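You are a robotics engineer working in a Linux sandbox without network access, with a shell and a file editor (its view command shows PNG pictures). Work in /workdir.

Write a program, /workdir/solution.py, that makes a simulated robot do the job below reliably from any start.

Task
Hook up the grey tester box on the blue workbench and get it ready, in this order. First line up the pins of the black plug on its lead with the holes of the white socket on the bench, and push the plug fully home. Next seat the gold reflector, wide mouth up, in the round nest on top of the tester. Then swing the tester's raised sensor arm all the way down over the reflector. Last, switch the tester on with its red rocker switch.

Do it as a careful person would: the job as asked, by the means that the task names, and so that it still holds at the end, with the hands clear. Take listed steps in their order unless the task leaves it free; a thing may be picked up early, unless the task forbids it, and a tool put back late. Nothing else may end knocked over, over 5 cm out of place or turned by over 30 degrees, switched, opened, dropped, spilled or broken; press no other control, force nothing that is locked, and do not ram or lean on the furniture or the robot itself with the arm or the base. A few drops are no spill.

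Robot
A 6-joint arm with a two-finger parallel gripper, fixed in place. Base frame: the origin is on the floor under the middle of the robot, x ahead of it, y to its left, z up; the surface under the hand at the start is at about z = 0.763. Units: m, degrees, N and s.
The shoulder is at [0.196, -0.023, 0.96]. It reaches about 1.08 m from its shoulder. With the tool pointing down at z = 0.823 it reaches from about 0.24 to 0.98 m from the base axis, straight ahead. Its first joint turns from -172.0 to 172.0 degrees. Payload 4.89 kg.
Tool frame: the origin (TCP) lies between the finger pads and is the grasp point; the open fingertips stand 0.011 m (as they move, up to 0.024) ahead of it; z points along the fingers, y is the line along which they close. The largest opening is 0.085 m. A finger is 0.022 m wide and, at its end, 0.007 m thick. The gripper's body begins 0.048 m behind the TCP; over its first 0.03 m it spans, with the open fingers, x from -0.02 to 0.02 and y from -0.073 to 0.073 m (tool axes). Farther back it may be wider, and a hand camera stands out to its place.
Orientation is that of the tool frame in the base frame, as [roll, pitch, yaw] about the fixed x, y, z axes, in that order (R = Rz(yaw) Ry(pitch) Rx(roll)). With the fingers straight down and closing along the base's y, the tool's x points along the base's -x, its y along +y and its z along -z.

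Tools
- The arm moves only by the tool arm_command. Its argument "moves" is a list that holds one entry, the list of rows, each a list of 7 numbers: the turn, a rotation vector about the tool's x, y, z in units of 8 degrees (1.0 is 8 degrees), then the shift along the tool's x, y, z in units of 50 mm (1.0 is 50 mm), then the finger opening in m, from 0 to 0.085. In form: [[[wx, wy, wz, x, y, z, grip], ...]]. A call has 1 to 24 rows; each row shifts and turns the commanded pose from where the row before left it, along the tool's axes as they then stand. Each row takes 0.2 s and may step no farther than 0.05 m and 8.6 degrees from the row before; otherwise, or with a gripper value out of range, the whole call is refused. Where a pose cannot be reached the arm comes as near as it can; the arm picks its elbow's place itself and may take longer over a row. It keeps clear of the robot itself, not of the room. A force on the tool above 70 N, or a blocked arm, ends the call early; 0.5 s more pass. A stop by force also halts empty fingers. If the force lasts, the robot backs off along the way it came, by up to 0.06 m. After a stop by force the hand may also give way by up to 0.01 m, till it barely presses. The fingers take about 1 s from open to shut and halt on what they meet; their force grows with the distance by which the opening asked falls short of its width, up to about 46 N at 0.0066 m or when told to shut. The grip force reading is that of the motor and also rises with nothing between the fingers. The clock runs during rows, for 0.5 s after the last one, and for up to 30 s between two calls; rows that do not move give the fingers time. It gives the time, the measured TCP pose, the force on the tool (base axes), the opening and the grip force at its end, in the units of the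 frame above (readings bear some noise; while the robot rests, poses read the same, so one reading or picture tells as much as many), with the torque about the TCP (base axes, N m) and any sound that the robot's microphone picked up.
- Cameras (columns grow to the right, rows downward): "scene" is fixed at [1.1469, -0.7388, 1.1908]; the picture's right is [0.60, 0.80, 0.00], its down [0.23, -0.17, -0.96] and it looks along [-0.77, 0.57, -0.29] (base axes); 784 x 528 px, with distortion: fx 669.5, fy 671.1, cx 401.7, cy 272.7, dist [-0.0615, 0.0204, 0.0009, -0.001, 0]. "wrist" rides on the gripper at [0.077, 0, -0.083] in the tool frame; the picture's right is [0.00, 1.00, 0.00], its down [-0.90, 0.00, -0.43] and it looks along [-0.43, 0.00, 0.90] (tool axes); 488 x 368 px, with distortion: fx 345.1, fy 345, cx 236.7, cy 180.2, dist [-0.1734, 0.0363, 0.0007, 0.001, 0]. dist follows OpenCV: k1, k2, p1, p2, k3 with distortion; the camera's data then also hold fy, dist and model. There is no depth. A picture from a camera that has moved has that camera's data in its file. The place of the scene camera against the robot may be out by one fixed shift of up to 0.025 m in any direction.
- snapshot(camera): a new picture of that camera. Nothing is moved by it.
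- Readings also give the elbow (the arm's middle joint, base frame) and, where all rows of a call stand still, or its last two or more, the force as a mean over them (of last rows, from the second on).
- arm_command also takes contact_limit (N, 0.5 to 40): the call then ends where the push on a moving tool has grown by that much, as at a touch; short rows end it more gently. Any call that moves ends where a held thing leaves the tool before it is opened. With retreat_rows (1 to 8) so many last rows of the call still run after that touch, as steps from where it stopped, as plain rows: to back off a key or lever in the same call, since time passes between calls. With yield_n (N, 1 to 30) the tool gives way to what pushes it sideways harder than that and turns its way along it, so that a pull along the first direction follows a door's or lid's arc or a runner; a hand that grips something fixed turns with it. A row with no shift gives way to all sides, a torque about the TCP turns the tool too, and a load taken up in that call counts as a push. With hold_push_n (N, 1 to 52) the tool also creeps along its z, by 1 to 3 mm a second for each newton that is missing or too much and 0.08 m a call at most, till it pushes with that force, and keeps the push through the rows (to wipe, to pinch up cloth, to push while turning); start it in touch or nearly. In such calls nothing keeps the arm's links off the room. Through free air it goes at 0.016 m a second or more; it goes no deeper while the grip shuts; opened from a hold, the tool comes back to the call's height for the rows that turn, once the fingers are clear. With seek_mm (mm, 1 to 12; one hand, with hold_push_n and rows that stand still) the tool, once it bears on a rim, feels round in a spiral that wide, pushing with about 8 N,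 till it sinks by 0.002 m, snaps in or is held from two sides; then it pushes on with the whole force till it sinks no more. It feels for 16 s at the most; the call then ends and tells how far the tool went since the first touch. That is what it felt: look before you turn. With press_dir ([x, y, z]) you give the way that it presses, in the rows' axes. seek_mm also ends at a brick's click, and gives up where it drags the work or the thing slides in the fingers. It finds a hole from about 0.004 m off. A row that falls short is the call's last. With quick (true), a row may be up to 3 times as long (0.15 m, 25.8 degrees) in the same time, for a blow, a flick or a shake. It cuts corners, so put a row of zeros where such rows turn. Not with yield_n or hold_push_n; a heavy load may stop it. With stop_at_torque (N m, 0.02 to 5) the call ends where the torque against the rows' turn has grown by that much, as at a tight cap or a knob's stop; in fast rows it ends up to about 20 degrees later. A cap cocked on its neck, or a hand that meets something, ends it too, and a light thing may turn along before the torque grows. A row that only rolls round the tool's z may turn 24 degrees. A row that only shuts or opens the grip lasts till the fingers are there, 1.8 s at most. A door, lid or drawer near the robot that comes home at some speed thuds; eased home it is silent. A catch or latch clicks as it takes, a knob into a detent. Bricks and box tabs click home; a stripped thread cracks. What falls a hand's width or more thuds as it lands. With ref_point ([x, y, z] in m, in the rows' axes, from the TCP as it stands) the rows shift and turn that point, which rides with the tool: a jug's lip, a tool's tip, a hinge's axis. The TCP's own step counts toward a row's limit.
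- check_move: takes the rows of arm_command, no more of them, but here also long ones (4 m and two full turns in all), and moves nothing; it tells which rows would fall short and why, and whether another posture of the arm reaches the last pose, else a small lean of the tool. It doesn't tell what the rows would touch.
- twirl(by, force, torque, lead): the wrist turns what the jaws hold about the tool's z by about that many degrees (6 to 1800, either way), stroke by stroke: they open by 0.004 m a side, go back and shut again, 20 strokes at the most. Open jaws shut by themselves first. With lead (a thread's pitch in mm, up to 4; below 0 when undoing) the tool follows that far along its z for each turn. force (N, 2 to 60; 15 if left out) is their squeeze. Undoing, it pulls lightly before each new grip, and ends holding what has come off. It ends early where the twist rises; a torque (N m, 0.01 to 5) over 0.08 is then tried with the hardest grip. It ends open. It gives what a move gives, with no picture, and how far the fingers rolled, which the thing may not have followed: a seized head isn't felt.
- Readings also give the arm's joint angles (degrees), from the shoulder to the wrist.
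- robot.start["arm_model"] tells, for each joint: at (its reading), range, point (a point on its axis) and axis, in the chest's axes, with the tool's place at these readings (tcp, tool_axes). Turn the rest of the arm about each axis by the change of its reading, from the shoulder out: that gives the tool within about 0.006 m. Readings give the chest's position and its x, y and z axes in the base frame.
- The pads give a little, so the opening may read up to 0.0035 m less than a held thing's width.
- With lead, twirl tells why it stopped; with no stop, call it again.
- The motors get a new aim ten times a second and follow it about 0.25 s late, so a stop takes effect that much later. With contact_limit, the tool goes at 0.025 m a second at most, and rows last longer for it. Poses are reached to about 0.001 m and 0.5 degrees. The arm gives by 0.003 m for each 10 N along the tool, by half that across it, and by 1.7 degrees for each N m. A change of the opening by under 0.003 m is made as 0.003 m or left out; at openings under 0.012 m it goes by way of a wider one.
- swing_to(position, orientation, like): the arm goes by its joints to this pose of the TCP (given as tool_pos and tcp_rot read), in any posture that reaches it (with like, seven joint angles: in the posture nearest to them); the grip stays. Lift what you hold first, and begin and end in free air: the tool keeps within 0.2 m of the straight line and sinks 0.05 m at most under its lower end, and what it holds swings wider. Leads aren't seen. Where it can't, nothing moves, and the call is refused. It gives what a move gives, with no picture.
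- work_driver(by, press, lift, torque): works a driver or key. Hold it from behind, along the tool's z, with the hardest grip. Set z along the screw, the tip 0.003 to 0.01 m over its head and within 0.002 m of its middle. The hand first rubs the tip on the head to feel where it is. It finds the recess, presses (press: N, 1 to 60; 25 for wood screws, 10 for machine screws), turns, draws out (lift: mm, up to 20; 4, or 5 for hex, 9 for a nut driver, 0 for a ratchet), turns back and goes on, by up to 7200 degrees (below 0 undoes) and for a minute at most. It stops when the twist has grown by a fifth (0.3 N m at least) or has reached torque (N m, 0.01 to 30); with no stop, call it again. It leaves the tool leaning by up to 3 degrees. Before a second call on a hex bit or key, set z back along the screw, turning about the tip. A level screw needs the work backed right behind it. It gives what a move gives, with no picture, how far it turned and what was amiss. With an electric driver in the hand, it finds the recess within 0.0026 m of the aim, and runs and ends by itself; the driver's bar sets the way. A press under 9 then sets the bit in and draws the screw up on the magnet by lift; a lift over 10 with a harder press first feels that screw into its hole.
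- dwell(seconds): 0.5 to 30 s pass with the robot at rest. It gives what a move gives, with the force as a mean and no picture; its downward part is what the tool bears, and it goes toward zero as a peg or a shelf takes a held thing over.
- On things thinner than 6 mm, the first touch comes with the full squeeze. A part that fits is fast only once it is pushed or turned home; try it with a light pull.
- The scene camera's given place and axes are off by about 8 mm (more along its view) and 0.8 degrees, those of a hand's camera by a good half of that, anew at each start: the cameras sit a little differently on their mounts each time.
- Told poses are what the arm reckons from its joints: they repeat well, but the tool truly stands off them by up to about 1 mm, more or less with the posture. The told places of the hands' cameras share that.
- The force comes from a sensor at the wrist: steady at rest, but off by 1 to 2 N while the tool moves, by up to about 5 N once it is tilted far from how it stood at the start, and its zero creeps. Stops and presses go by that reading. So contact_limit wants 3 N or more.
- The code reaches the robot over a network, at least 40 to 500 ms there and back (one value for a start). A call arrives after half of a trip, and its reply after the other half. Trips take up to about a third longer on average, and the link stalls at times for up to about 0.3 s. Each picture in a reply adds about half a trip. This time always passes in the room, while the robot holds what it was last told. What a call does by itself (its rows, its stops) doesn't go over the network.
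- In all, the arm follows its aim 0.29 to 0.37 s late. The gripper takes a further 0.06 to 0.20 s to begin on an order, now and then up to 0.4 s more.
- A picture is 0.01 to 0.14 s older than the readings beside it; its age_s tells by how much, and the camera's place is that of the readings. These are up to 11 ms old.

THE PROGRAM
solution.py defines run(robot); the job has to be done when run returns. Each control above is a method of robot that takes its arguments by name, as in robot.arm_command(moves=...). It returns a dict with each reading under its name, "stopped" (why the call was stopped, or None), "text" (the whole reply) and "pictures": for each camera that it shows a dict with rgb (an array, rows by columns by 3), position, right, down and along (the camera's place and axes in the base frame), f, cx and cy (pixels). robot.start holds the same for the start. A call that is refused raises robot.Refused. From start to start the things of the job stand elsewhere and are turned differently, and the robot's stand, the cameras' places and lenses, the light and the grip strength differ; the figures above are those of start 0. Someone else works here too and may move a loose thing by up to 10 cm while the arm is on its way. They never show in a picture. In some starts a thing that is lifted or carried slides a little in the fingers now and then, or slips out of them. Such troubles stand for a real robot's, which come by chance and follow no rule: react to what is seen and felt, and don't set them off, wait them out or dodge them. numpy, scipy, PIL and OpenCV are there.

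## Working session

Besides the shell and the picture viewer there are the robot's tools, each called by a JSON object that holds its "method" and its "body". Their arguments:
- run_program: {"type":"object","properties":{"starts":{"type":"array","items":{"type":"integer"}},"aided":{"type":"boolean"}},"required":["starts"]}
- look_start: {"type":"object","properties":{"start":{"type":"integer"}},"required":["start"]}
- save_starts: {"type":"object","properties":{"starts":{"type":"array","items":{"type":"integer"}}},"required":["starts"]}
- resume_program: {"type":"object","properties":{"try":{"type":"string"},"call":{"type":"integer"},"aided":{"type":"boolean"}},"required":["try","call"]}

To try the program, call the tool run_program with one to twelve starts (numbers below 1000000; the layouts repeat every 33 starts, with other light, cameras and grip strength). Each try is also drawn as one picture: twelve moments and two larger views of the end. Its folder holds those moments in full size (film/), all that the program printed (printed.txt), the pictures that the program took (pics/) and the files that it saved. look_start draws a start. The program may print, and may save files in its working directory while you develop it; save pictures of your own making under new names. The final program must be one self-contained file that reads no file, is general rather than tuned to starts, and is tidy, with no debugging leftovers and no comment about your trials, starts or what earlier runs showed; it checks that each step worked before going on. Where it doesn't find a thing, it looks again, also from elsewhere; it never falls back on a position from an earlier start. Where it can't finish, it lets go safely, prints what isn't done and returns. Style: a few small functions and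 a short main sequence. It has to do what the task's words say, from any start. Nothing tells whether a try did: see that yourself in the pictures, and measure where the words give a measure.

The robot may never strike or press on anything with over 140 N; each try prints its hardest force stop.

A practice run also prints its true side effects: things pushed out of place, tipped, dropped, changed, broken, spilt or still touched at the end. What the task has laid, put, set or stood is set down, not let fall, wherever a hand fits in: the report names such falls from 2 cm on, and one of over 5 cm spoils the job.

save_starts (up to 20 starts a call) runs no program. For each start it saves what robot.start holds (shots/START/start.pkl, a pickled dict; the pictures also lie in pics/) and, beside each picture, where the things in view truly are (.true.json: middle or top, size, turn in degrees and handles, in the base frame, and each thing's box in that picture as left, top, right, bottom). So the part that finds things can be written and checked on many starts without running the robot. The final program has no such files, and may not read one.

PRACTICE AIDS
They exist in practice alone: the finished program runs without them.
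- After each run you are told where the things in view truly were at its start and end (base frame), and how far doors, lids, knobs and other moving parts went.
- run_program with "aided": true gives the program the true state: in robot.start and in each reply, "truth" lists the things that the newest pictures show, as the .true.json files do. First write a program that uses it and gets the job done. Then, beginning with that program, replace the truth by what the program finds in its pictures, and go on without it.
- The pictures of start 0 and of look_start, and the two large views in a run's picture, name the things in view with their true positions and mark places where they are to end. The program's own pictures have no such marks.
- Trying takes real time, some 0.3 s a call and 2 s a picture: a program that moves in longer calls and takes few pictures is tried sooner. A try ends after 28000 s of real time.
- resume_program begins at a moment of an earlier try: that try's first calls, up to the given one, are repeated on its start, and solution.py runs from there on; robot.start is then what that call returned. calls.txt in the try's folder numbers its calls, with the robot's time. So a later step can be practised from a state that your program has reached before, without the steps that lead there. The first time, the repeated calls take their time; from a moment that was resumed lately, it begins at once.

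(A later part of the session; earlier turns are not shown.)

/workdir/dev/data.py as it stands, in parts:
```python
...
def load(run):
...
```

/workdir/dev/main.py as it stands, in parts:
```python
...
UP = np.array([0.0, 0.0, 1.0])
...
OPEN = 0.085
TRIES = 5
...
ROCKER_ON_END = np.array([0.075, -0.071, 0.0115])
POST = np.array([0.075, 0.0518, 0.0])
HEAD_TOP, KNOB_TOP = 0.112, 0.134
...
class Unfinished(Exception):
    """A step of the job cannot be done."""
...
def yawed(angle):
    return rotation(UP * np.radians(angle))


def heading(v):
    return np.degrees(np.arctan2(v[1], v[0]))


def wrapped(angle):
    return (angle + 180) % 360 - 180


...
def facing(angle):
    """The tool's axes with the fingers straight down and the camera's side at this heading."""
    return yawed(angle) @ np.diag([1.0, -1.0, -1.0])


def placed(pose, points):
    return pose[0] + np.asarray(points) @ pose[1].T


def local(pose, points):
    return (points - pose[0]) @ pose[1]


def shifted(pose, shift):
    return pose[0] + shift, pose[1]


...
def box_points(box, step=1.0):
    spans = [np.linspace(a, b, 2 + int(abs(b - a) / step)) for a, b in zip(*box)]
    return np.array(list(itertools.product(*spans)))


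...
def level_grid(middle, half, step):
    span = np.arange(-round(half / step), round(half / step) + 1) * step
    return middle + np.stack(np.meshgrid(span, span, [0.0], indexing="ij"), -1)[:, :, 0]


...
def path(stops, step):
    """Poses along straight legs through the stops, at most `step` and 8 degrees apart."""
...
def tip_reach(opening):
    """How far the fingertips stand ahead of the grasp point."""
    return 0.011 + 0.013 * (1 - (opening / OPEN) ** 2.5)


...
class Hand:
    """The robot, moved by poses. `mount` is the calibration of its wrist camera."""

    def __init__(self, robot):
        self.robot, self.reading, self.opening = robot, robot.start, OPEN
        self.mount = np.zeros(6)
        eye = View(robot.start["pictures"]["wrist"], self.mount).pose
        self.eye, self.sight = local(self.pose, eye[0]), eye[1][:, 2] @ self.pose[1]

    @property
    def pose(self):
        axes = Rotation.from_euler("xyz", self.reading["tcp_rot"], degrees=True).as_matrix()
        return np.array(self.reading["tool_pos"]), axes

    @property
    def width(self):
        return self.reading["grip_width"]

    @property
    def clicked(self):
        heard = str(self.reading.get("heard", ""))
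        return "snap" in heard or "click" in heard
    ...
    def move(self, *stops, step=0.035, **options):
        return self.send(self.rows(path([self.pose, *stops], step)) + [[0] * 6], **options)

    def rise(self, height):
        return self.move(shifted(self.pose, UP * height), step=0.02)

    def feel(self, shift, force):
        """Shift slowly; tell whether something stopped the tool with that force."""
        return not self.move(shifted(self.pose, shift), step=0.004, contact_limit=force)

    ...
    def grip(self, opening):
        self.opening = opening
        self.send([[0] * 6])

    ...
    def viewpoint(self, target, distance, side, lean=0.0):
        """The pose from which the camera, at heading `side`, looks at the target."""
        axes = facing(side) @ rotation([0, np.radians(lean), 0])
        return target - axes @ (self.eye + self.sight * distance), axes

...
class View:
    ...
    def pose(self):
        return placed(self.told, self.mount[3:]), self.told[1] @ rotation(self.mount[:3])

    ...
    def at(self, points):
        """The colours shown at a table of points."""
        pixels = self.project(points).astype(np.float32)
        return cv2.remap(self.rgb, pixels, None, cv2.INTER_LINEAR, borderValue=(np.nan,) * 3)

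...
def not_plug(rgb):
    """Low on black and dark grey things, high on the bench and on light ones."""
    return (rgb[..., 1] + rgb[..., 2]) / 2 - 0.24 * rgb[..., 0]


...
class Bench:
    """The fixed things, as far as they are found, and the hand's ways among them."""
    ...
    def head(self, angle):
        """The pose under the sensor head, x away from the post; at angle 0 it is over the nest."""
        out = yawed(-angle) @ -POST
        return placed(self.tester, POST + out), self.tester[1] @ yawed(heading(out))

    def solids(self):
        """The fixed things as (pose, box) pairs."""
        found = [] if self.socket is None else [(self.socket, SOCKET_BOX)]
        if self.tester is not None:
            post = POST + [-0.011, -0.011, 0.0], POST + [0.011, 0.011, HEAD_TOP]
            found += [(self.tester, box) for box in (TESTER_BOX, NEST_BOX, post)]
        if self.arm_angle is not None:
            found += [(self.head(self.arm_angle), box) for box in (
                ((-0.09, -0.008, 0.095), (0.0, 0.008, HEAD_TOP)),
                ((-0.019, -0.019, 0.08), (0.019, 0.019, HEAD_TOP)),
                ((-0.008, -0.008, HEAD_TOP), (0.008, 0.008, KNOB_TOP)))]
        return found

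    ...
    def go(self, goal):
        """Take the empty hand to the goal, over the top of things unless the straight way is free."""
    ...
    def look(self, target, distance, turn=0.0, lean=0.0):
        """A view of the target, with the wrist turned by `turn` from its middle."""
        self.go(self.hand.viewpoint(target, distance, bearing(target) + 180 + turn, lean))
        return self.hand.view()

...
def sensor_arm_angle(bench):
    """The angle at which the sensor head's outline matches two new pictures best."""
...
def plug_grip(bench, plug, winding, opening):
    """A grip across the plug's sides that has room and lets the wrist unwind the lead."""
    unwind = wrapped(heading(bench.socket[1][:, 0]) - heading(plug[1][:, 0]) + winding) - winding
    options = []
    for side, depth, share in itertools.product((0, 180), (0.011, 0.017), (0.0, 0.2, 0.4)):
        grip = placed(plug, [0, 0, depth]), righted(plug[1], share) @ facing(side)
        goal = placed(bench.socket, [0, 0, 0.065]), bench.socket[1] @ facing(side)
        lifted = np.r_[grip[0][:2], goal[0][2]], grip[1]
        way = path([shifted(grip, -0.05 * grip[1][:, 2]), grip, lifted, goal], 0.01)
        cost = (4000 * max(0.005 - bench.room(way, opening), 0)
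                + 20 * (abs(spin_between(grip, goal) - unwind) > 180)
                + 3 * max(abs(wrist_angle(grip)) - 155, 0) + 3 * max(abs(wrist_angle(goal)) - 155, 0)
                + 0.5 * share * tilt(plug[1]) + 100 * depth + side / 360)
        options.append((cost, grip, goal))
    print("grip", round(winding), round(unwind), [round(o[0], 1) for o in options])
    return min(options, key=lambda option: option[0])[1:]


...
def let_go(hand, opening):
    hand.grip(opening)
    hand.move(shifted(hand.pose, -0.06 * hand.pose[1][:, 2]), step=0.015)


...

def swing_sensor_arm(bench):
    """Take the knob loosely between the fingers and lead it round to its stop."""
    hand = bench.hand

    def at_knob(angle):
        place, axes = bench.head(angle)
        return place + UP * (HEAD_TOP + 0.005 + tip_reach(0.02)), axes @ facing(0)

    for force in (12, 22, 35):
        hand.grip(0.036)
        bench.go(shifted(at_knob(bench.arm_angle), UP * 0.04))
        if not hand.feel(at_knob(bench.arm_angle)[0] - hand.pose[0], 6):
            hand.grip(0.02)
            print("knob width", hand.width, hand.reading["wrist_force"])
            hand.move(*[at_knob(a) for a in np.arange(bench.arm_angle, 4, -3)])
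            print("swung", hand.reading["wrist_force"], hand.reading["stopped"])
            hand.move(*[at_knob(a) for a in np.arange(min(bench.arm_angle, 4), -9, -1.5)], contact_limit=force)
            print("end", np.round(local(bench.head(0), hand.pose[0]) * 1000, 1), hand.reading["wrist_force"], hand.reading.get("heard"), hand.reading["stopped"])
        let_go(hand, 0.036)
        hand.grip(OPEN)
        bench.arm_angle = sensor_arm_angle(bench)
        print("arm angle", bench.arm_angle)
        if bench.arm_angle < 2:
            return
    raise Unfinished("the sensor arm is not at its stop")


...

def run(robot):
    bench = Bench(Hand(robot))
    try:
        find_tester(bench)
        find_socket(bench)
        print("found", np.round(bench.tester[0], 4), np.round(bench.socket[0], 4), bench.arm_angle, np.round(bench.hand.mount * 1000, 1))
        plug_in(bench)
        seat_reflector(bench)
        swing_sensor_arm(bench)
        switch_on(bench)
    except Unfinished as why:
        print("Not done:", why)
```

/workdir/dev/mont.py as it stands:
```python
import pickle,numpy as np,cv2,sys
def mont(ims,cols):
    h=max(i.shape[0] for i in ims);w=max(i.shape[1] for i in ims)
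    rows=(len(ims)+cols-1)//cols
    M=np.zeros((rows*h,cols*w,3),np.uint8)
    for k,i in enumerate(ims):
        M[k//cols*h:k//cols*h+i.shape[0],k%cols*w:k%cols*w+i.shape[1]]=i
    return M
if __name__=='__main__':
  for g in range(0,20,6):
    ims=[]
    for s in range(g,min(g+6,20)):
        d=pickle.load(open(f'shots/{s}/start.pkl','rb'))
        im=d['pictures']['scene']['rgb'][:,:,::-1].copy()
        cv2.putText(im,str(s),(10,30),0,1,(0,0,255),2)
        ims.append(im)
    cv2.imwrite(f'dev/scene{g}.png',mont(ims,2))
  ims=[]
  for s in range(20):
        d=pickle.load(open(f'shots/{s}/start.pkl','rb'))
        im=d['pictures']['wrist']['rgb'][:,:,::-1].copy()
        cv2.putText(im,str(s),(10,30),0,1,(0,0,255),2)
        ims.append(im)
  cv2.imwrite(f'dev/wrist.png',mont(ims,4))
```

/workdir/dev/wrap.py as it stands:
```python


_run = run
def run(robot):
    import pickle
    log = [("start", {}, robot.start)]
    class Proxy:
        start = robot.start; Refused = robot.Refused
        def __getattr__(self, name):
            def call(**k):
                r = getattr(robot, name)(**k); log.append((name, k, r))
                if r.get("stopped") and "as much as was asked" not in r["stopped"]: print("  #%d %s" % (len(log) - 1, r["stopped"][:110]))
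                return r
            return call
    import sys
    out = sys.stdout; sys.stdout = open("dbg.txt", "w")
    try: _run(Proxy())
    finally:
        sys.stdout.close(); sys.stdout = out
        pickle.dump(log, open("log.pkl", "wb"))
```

View /workdir/runs/007_start0/film.png

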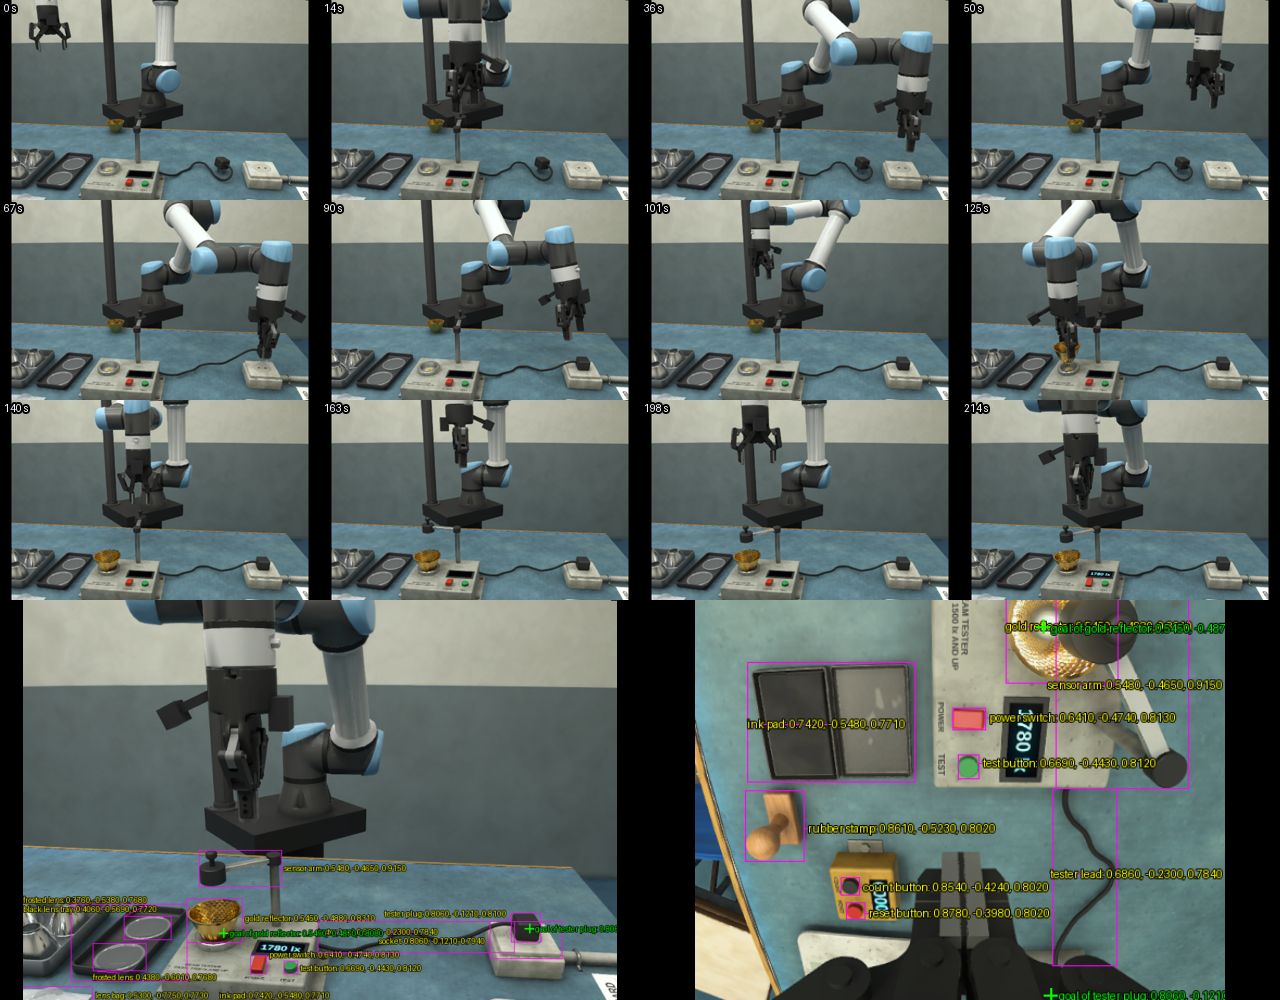

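View /workdir/dev/m1.png

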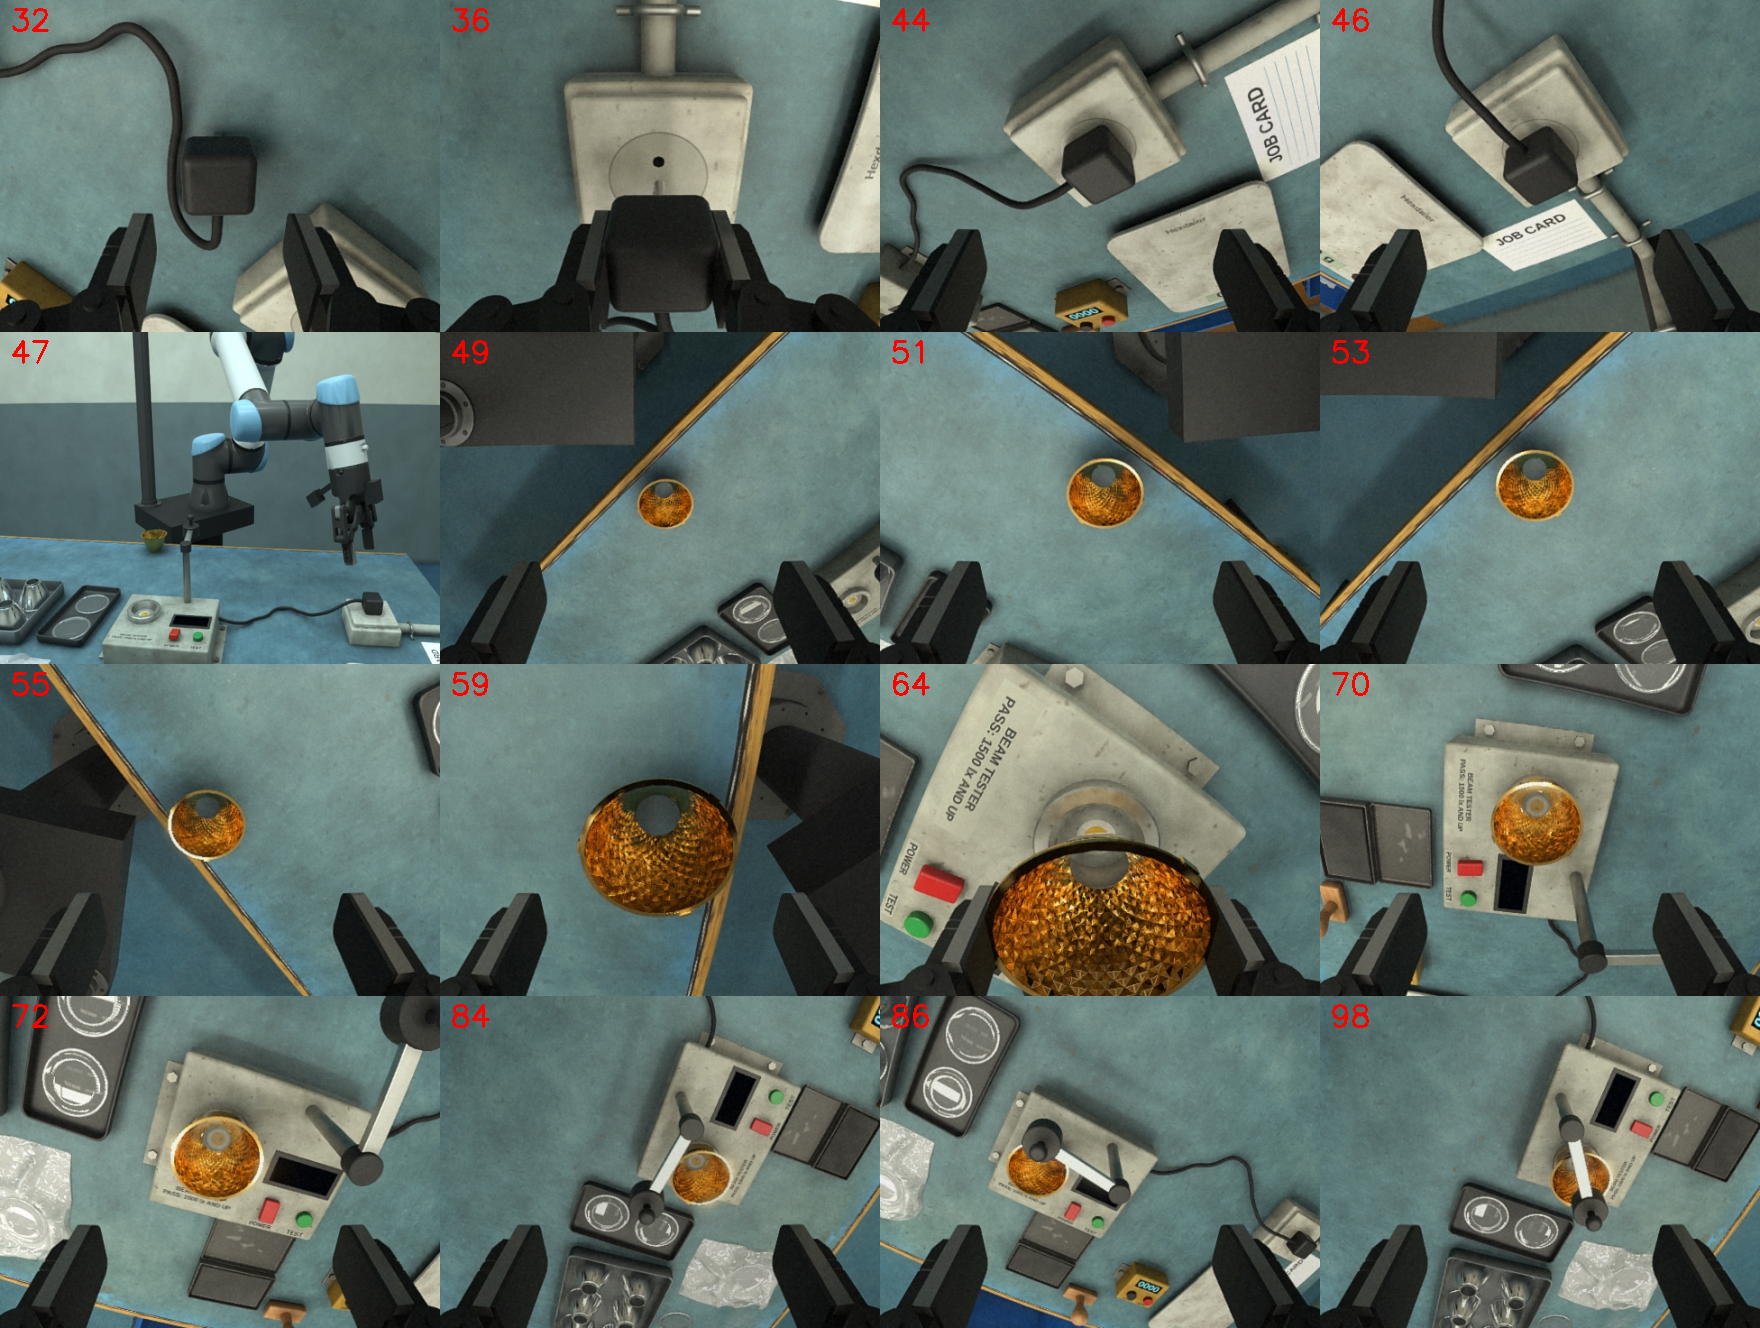

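```bash
cd /workdir; cat > dev/calls.py <<'EOF'
import pickle,sys,glob,numpy as np
d=glob.glob(f'/workdir/runs/{int(sys.argv[1]):03d}_start{sys.argv[2]}')[0]
L=pickle.load(open(d+'/log.pkl','rb'))
lo,hi=int(sys.argv[3]),int(sys.argv[4])
for k,(t,a,r) in enumerate(L):
    if lo<=k<=hi:
        o={x:y for x,y in a.items() if x!='moves'}
        print(k,t,len(a['moves'][0]) if 'moves' in a else '',o,*[r.get(x) for x in ('clock','tool_pos','tcp_rot','wrist_force','grip_width','grip_force')],r.get('heard',''),(r.get('stopped') or '')[:70])
EOF
python dev/calls.py 7 0 73 110; python - <<'EOF'
import pickle
L=pickle.load(open('/workdir/runs/007_start0/log.pkl','rb'))
print(L[78][2]['text']); print(L[39][2]['text']); print(L[39][2].keys())
J=[(k,r['joint angles']) for k,(t,a,r) in enumerate(L) if 'joint angles' in r]
import numpy as np
A=np.array([j for k,j in J]); print(A.min(0),A.max(0))
print(L[0][2]['arm_model'])
EOF
```

```text
73 arm_command 1 {} 138.7 [0.5122, -0.4725, 1.0051] [-179.7, 0.1, 154.0] [-0.8, -0.5, 0.0] 0.0363 0.1  
74 arm_command 5 {} 140.4 [0.4867, -0.3397, 0.9882] [179.8, -0.3, 141.4] [-1.1, -0.2, -0.3] 0.0363 0.0  
75 arm_command 12 {'contact_limit': 6} 143.4 [0.4878, -0.3407, 0.9475] [179.8, -0.3, 141.4] [0.4, 0.6, 0.0] 0.0363 0.1  
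76 arm_command 1 {} 144.9 [0.4878, -0.3408, 0.9476] [179.8, -0.3, 141.4] [0.4, 0.6, 0.1] 0.0204 0.1  
77 arm_command 24 {} 150.4 [0.4787, -0.4405, 0.9467] [179.7, -0.1, -149.7] [-3.4, 7.7, 2.0] 0.0211 4.1  
78 arm_command 16 {} 151.8 [0.4822, -0.4466, 0.9468] [179.6, -0.1, -144.9] [-0.5, 0.1, -0.2] 0.0211 0.1  stopped in row 2: the held thing left the tool; the commanded pose is 
79 arm_command 15 {'contact_limit': 12} 153.3 [0.488, -0.4525, 0.9472] [179.4, -0.3, -138.4] [-0.3, 0.6, 0.1] 0.0192 0.3  stopped in row 2: the force on the tool changed by as much as was aske
80 arm_command 1 {} 154.6 [0.4886, -0.4515, 0.9471] [179.9, -0.2, -137.9] [-1.0, 0.0, 0.2] 0.0359 0.0  
81 arm_command 6 {} 156.5 [0.4891, -0.4519, 1.0069] [179.9, -0.2, -137.9] [-1.2, 0.4, -0.1] 0.0359 0.1  
82 arm_command 1 {} 158.2 [0.4891, -0.4519, 1.0068] [179.9, -0.2, -137.9] [-1.1, 0.2, 0.0] 0.0847 0.0  
83 arm_command 21 {} 163.1 [0.5369, -0.3641, 1.1073] [-180.0, 0.1, 65.9] [-0.8, 0.6, -0.4] 0.0847 0.1  
84 snapshot  {'camera': 'wrist'} None None None None None None  
85 arm_command 14 {} 166.8 [0.4655, -0.4, 1.1068] [179.5, 0.0, 165.9] [0.1, 0.1, -0.4] 0.0847 0.1  
86 snapshot  {'camera': 'wrist'} None None None None None None  
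87 arm_command 1 {} 168.8 [0.4656, -0.4, 1.1068] [179.5, 0.0, 165.8] [0.0, -0.1, -0.5] 0.0355 0.0  
88 arm_command 9 {} 171.3 [0.4913, -0.4595, 0.9878] [179.9, 0.0, -137.2] [-0.3, 0.4, -0.3] 0.0355 0.0  
89 arm_command 12 {'contact_limit': 6} 174.4 [0.4919, -0.4586, 0.947] [179.9, 0.0, -137.2] [-0.8, 0.4, 0.0] 0.0355 0.0  
90 arm_command 1 {} 175.7 [0.4903, -0.4573, 0.9471] [179.6, -0.1, -137.2] [-5.5, 4.3, 1.2] 0.0204 3.4  
91 arm_command 13 {} 179.0 [0.5353, -0.4854, 0.9472] [-179.9, 0.0, -104.3] [-7.1, 7.2, 0.6] 0.0204 4.0  
92 arm_command 10 {'contact_limit': 22} 181.6 [0.5477, -0.4867, 0.9468] [179.1, 0.0, -92.7] [-7.2, 3.2, 2.5] 0.0207 4.1  stopped in row 10: the force on the tool changed by as much as was ask
93 arm_command 1 {} 183.4 [0.5482, -0.4875, 0.947] [179.1, 0.0, -92.7] [-0.8, 0.0, 0.4] 0.0359 0.0  
94 arm_command 6 {} 185.2 [0.5497, -0.4872, 1.0065] [179.1, 0.0, -92.7] [-1.0, -0.1, -0.2] 0.0359 0.0  
95 arm_command 1 {} 186.9 [0.5497, -0.4872, 1.0064] [179.1, 0.0, -92.7] [-1.1, 0.1, -0.1] 0.0847 0.0  
96 arm_command 24 {} 192.5 [0.537, -0.3734, 1.0989] [179.5, -0.1, 81.6] [-0.6, 0.2, -0.2] 0.0847 0.0  
97 arm_command 3 {} 194.0 [0.5366, -0.3641, 1.106] [180.0, -0.3, 66.1] [-0.1, 0.2, -0.6] 0.0847 0.1  
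98 snapshot  {'camera': 'wrist'} None None None None None None  
99 arm_command 14 {} 197.6 [0.465, -0.4003, 1.1078] [-179.5, 0.2, 166.1] [0.2, 0.0, -0.5] 0.0847 0.1  
100 snapshot  {'camera': 'wrist'} None None None None None None  
101 arm_command 1 {} 200.1 [0.4652, -0.4001, 1.1078] [-179.5, 0.2, 166.0] [0.1, 0.3, -0.5] 0.0 35.9  
102 arm_command 14 {} 203.6 [0.6477, -0.4799, 0.8516] [179.6, 0.1, -133.3] [-0.7, -0.3, 0.4] 0.0 35.5  
103 arm_command 7 {'contact_limit': 3} 205.2 [0.6482, -0.4804, 0.8426] [179.6, 0.1, -133.3] [-0.5, -0.1, 1.2] 0.0 35.9  stopped in row 5: the force on the tool changed by as much as was aske
104 arm_command 6 {'contact_limit': 8} 206.5 [0.6483, -0.4804, 0.8419] [179.6, 0.1, -133.3] [-0.7, 0.1, 0.8] 0.0 35.4  stopped in row 4: the force on the tool changed by as much as was aske
105 arm_command 6 {'contact_limit': 16} 208.3 [0.6491, -0.4815, 0.8387] [-179.9, 0.1, -133.3] [-0.1, -0.4, 1.8] 0.0 35.6  stopped in row 6: the force on the tool changed by as much as was aske
106 arm_command 6 {'contact_limit': 30} 210.2 [0.6494, -0.4818, 0.8385] [179.9, 0.1, -133.3] [-1.5, 0.9, 3.2] 0.0 35.6  stopped in row 6: the force on the tool changed by as much as was aske
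107 arm_command 5 {} 211.9 [0.6491, -0.4815, 0.897] [-179.9, 0.1, -133.3] [-0.4, -0.2, -0.2] 0.0 35.8  
108 snapshot  {'camera': 'wrist'} None None None None None None  
109 arm_command 8 {} 214.3 [0.6488, -0.4808, 1.0373] [-179.9, 0.1, -133.3] [-0.4, 0.2, -0.6] 0.0 35.7  
110 snapshot  {'camera': 'wrist'} None None None None None None  
clock: 151.8
tool_pos: [0.4822, -0.4466, 0.9468]
tcp_rot: [179.6, -0.1, -144.9]
wrist_force: [-0.5, 0.1, -0.2]
ft_torque: [-0.01, -0.05, 0.0]
grip_width: 0.0211
grip_force: 0.1
joint angles: [-59.1, 20.4, 0.0, 95.2, 115.1, 90.2, -94.2]
elbow: [0.1421, -0.1231, 1.358]
joints allow a turn about the tool's z of: [270.0, -80.0]
chest position: [0.0001, -0.0, 0.96]
chest axes: [[1.0, 0.0, 0.0], [0.0, 1.0, 0.0], [0.0, 0.0, 1.0]]
stopped in row 2: the held thing left the tool; the commanded pose is now the measured one
clock: 78.5
tool_pos: [0.8055, -0.1212, 0.8284]
tcp_rot: [-179.8, -0.3, 46.4]
wrist_force: [-1.8, 0.6, 1.9]
mean force: [-1.14, 0.78, 10.89]
ft_torque: [-0.05, 0.09, -0.01]
grip_width: 0.0359
grip_force: 46.1
joint angles: [-19.6, 45.0, 0.0, 74.0, 118.9, 89.6, 114.0]
elbow: [0.3459, -0.0941, 1.2601]
joints allow a turn about the tool's z of: [60.0, -290.0]
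the tool went since the first touch: [0.0004, 0.0001, -0.013]
chest position: [0.0, -0.0, 0.96]
chest axes: [[1.0, 0.0, 0.0001], [0.0, 1.0, -0.0001], [-0.0001, 0.0001, 1.0]]
heard: snap
stopped in row 10: it sank and bears again, or is held from two sides; the commanded pose is now the measured one
dict_keys(['stopped', 'text', 'clock', 'tool_pos', 'tcp_rot', 'wrist_force', 'mean force', 'ft_torque', 'grip_width', 'grip_force', 'joint angles', 'elbow', "joints allow a turn about the tool's z of", 'the tool went since the first touch', 'chest position', 'chest axes', 'heard', 'stopped in row 10', 'pictures'])
[ -99.8  -46.1    0.    55.8   76.2   81.8 -143.2] [-12.9  45.2   0.  149.3 149.5 103.2 114. ]
{'at': [-99.8, -1.09, 0.0, 92.89, 91.7, 90.0, -99.8], 'range': [[-170.0, 170.0], [-95.0, 112.0], [0.0, 0.0], [2.0, 164.0], [-66.0, 273.0], [-170.0, 170.0], [-175.0, 175.0]], 'point': [[0.06, 0.0, 0.0], [0.196, -0.0235, 0.0], [0.196, -0.0235, 0.0], [0.0683, 0.0068, 0.4249], [0.0016, -0.3793, 0.4126], [0.1267, -0.4009, 0.4126], [0.1097, -0.4993, 0.3124]], 'axis': [[0.0, 0.0, 1.0], [0.9854, -0.1702, 0.0], [0.0, 0.0, 0.0], [0.9854, -0.1702, 0.0], [-0.9854, 0.1702, 0.0], [0.1702, 0.9854, 0.0017], [0.0002, 0.0017, -1.0]], 'slides': [False, False, False, False, False, False, False], 'tcp': [0.1098, -0.4991, 0.1704], 'tool_axes': [[-1.0, -0.0001, -0.0002], [-0.0001, 1.0, 0.0017], [0.0002, 0.0017, -1.0]]}
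```

```bash
cd /workdir; python - <<'EOF'
s=open('dev/main.py').read()
a=s.index('def swing_sensor_arm'); b=s.index('def run(robot)')
s=s[:a]+'''def lead_knob(bench, force):
    """With the knob loosely between the fingers, lead it round and push it to its stop."""
    hand = bench.hand
    for _ in range(TRIES):
        out = local(bench.tester, hand.pose[0]) - POST
        angle = wrapped(heading(-POST) - heading(out))
        if angle > 6:
            hand.move(*[bench.at_knob(a) for a in np.arange(angle, 3, -3)])
        else:
            hand.move(*[bench.at_knob(a) for a in np.arange(angle, -9, -1.5)], contact_limit=force)
        print("knob", round(angle, 1), hand.reading["wrist_force"], hand.reading["stopped"])
        if angle <= 6 and not hand.lost:
            return


def swing_sensor_arm(bench):
    hand = bench.hand
    for force in (12, 22, 35):
        hand.grip(0.04)
        knob = bench.at_knob(bench.arm_angle)
        bench.go(shifted(knob, UP * 0.04))
        if not hand.feel(knob[0] - hand.pose[0], 6):
            hand.grip(0.022)
            lead_knob(bench, force)
        let_go(hand, 0.04)
        hand.grip(OPEN)
        bench.arm_angle = sensor_arm_angle(bench)
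        print("arm angle", bench.arm_angle)
        if bench.arm_angle < 2:
            return
    raise Unfinished("the sensor arm is not at its stop")


def display_lit(bench):
    view = bench.look(placed(bench.tester, DISPLAY), 0.3, -30)
    shown = view.at(placed(bench.tester, level_grid(DISPLAY, 0.008, 0.0005) * [1, 1, 1]))
    print("display", np.round(np.nanpercentile(shown[..., 1], [10, 50, 90]), 2))
    return np.nanpercentile(shown[..., 1], 90) > 0.7


def switch_on(bench):
    """Press the rocker's raised end with the shut fingers, ever harder, until it tips over."""
    hand = bench.hand
    over = placed(bench.tester, ROCKER_ON_END + UP * (tip_reach(0.0) + 0.012)), bench.tester[1] @ facing(180)
    display_lit(bench)
    for _ in range(3):
        hand.grip(0.0)
        bench.go(over)
        hand.feel(-UP * 0.02, 3)
        touch = hand.pose[0][2]
        for force in (8, 14, 22, 32, 40):
            hand.feel(-UP * 0.02, force)
            print("switch", force, np.round(local(bench.tester, hand.pose[0]) * 1000, 1), round(1000 * (touch - hand.pose[0][2]), 1))
            if touch - hand.pose[0][2] > 0.003:
                break
        hand.rise(0.06)
        if display_lit(bench):
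            return
    raise Unfinished("the tester's display did not light up")


'''+s[b:]
s=s.replace('''    def solids(self):''','''    def at_knob(self, angle):
        """The hand's pose with the sensor arm's knob between the fingers."""
        place, axes = self.head(angle)
        return place + UP * (HEAD_TOP + 0.005 + tip_reach(0.02)), axes @ facing(0)

    def solids(self):''')
s=s.replace('''    @property
    def clicked(self):
        heard = str(self.reading.get("heard", ""))
        return "snap" in heard or "click" in heard
''','''    @property
    def lost(self):
        """Whether the last move ended because a held thing left the fingers."""
        return "left the tool" in (self.reading["stopped"] or "")
''')
s=s.replace('POST = np.array','DISPLAY = np.array([0.095, -0.015, 0.002])\nPOST = np.array')
s=s.replace('''    return (rgb[..., 1] + rgb[..., 2]) / 2 - 0.24 * rgb[..., 0]''','''    return np.maximum((rgb[..., 1] + rgb[..., 2]) / 2 - 0.24 * rgb[..., 0], 0.01)''')
s=s.replace('[round(o[0], 1) for o in options]','[round(float(o[0])) for o in options]')
open('dev/main.py','w').write(s)
EOF
cat > dev/replay.py <<'EOF'
"""helpers to rebuild Hand/Bench from a run log"""
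import pickle,glob,re,numpy as np,cv2,sys
sys.path.insert(0,'/workdir/dev')
from main import *
from mont import mont
np.set_printoptions(precision=1,suppress=True,linewidth=200)
def u8(a): return np.clip(np.nan_to_num(a),0,255).astype(np.uint8)
class Run:
    def __init__(s,run,start):
        s.d=glob.glob(f'/workdir/runs/{run:03d}_start{start}')[0]; s.L=pickle.load(open(s.d+'/log.pkl','rb'))
        s.start=s.L[0][2]; s.hand=Hand(s); s.bench=Bench(s.hand)
        line=[l for l in open(s.d+'/dbg.txt') if l.startswith('found')]
        if line:
            x=[float(v) for v in re.findall(r'-?\d+\.?\d*(?:e-?\d+)?',line[0])]
            s.hand.mount[:]=np.array(x[7:13])/1000; t,k=np.array(x[:3]),np.array(x[3:6])
            yt,yk=x[13:15] if len(x)>13 else [heading(k-t)-heading([0.445,0.059])]*2
            s.bench.tester=t,yawed(yt); s.bench.socket=k,yawed(yk); s.bench.arm_angle=x[6]
    def snapshot(s,camera): return s.L[s.k][2]
    def view(s,k):
        s.k=k; s.hand.reading=[r for t,a,r in s.L[:k] if 'tool_pos' in r][-1]; return s.hand.view()
    def bgr(s,k): return list(s.L[k][2]['pictures'].values())[0]['rgb'][:,:,::-1].copy()
    def snaps(s): return [k for k,(t,a,r) in enumerate(s.L) if t=='snapshot']
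EOF
sed -i 's/np.round(bench.hand.mount \* 1000, 1))/np.round(bench.hand.mount * 1000, 2), round(heading(bench.tester[1][:, 0]), 2), round(heading(bench.socket[1][:, 0]), 2))/' dev/main.py
cd dev; python - <<'EOF'
from replay import *
R=Run(7,0); ims=[]
for k in (98,110):
    v=R.view(k); g=level_grid(np.array([0.06,-0.01,0.001]),0.09,0.0003)
    im=u8(v.at(placed(R.bench.tester,g))*110)[:,:,::-1].copy()
    for x in np.arange(-0.02,0.15,0.02): cv2.putText(im,f'{x*1000:.0f}',(2,int((x+0.03)/0.0003)),0,0.4,(0,0,255),1)
    for y in np.arange(-0.08,0.08,0.02): cv2.putText(im,f'|{y*1000:.0f}',(int((y+0.1)/0.0003),12),0,0.4,(0,0,255),1)
    ims.append(im)
cv2.imwrite('m0.png',mont(ims,2))
EOF
```

```text
(no output)
```

View /workdir/dev/m0.png

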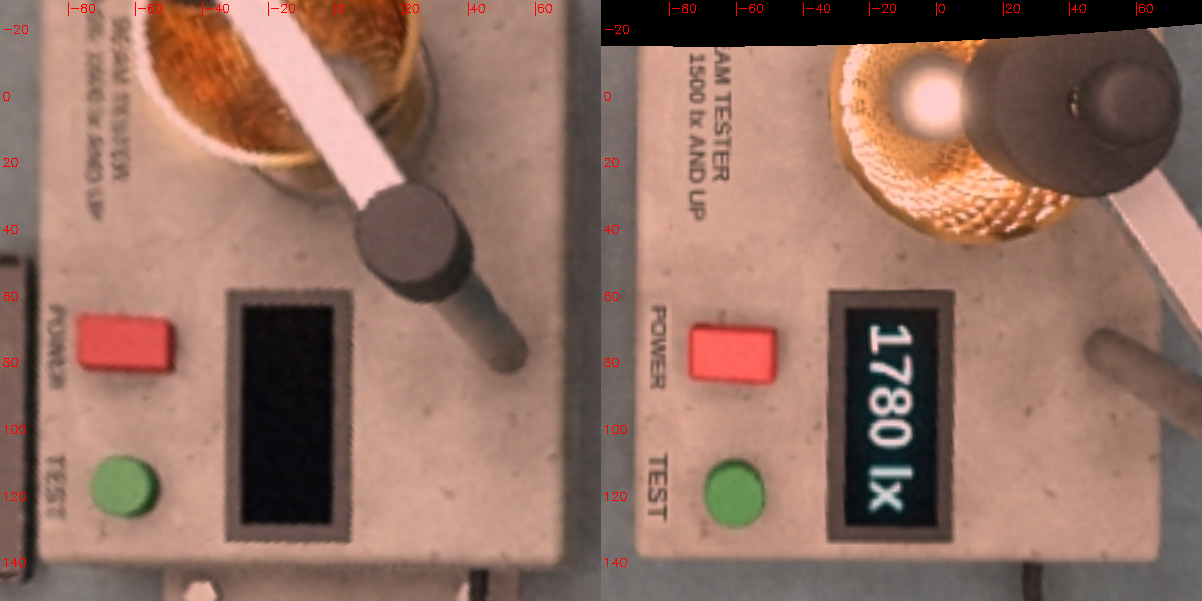

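```bash
cd /workdir; python - <<'EOF'
s=open('dev/main.py').read()
a=s.index('def display_lit'); b=s.index('def switch_on')
s=s[:a]+'''def display_lit(bench):
    """Whether bright figures stand out on the tester's display."""
    glass = placed(bench.tester, box_points(DISPLAY_BOX, 0.0005))
    bench.go(bench.hand.viewpoint(glass.mean(0), 0.28, heading(-bench.tester[1][:, 0]), 10))
    dark, bright = np.nanpercentile(bench.hand.view().at(glass[:, None])[..., 1], [15, 92])
    print("display", round(dark, 2), round(bright, 2))
    return bright - dark > 0.25


'''+s[b:]
s=s.replace('DISPLAY = np.array([0.095, -0.015, 0.002])','DISPLAY_BOX = (0.072, -0.022, 0.002), (0.120, -0.006, 0.002)')
open('dev/main.py','w').write(s)
EOF
cat dev/main.py dev/wrap.py > solution.py
```

```text
(no output)
```

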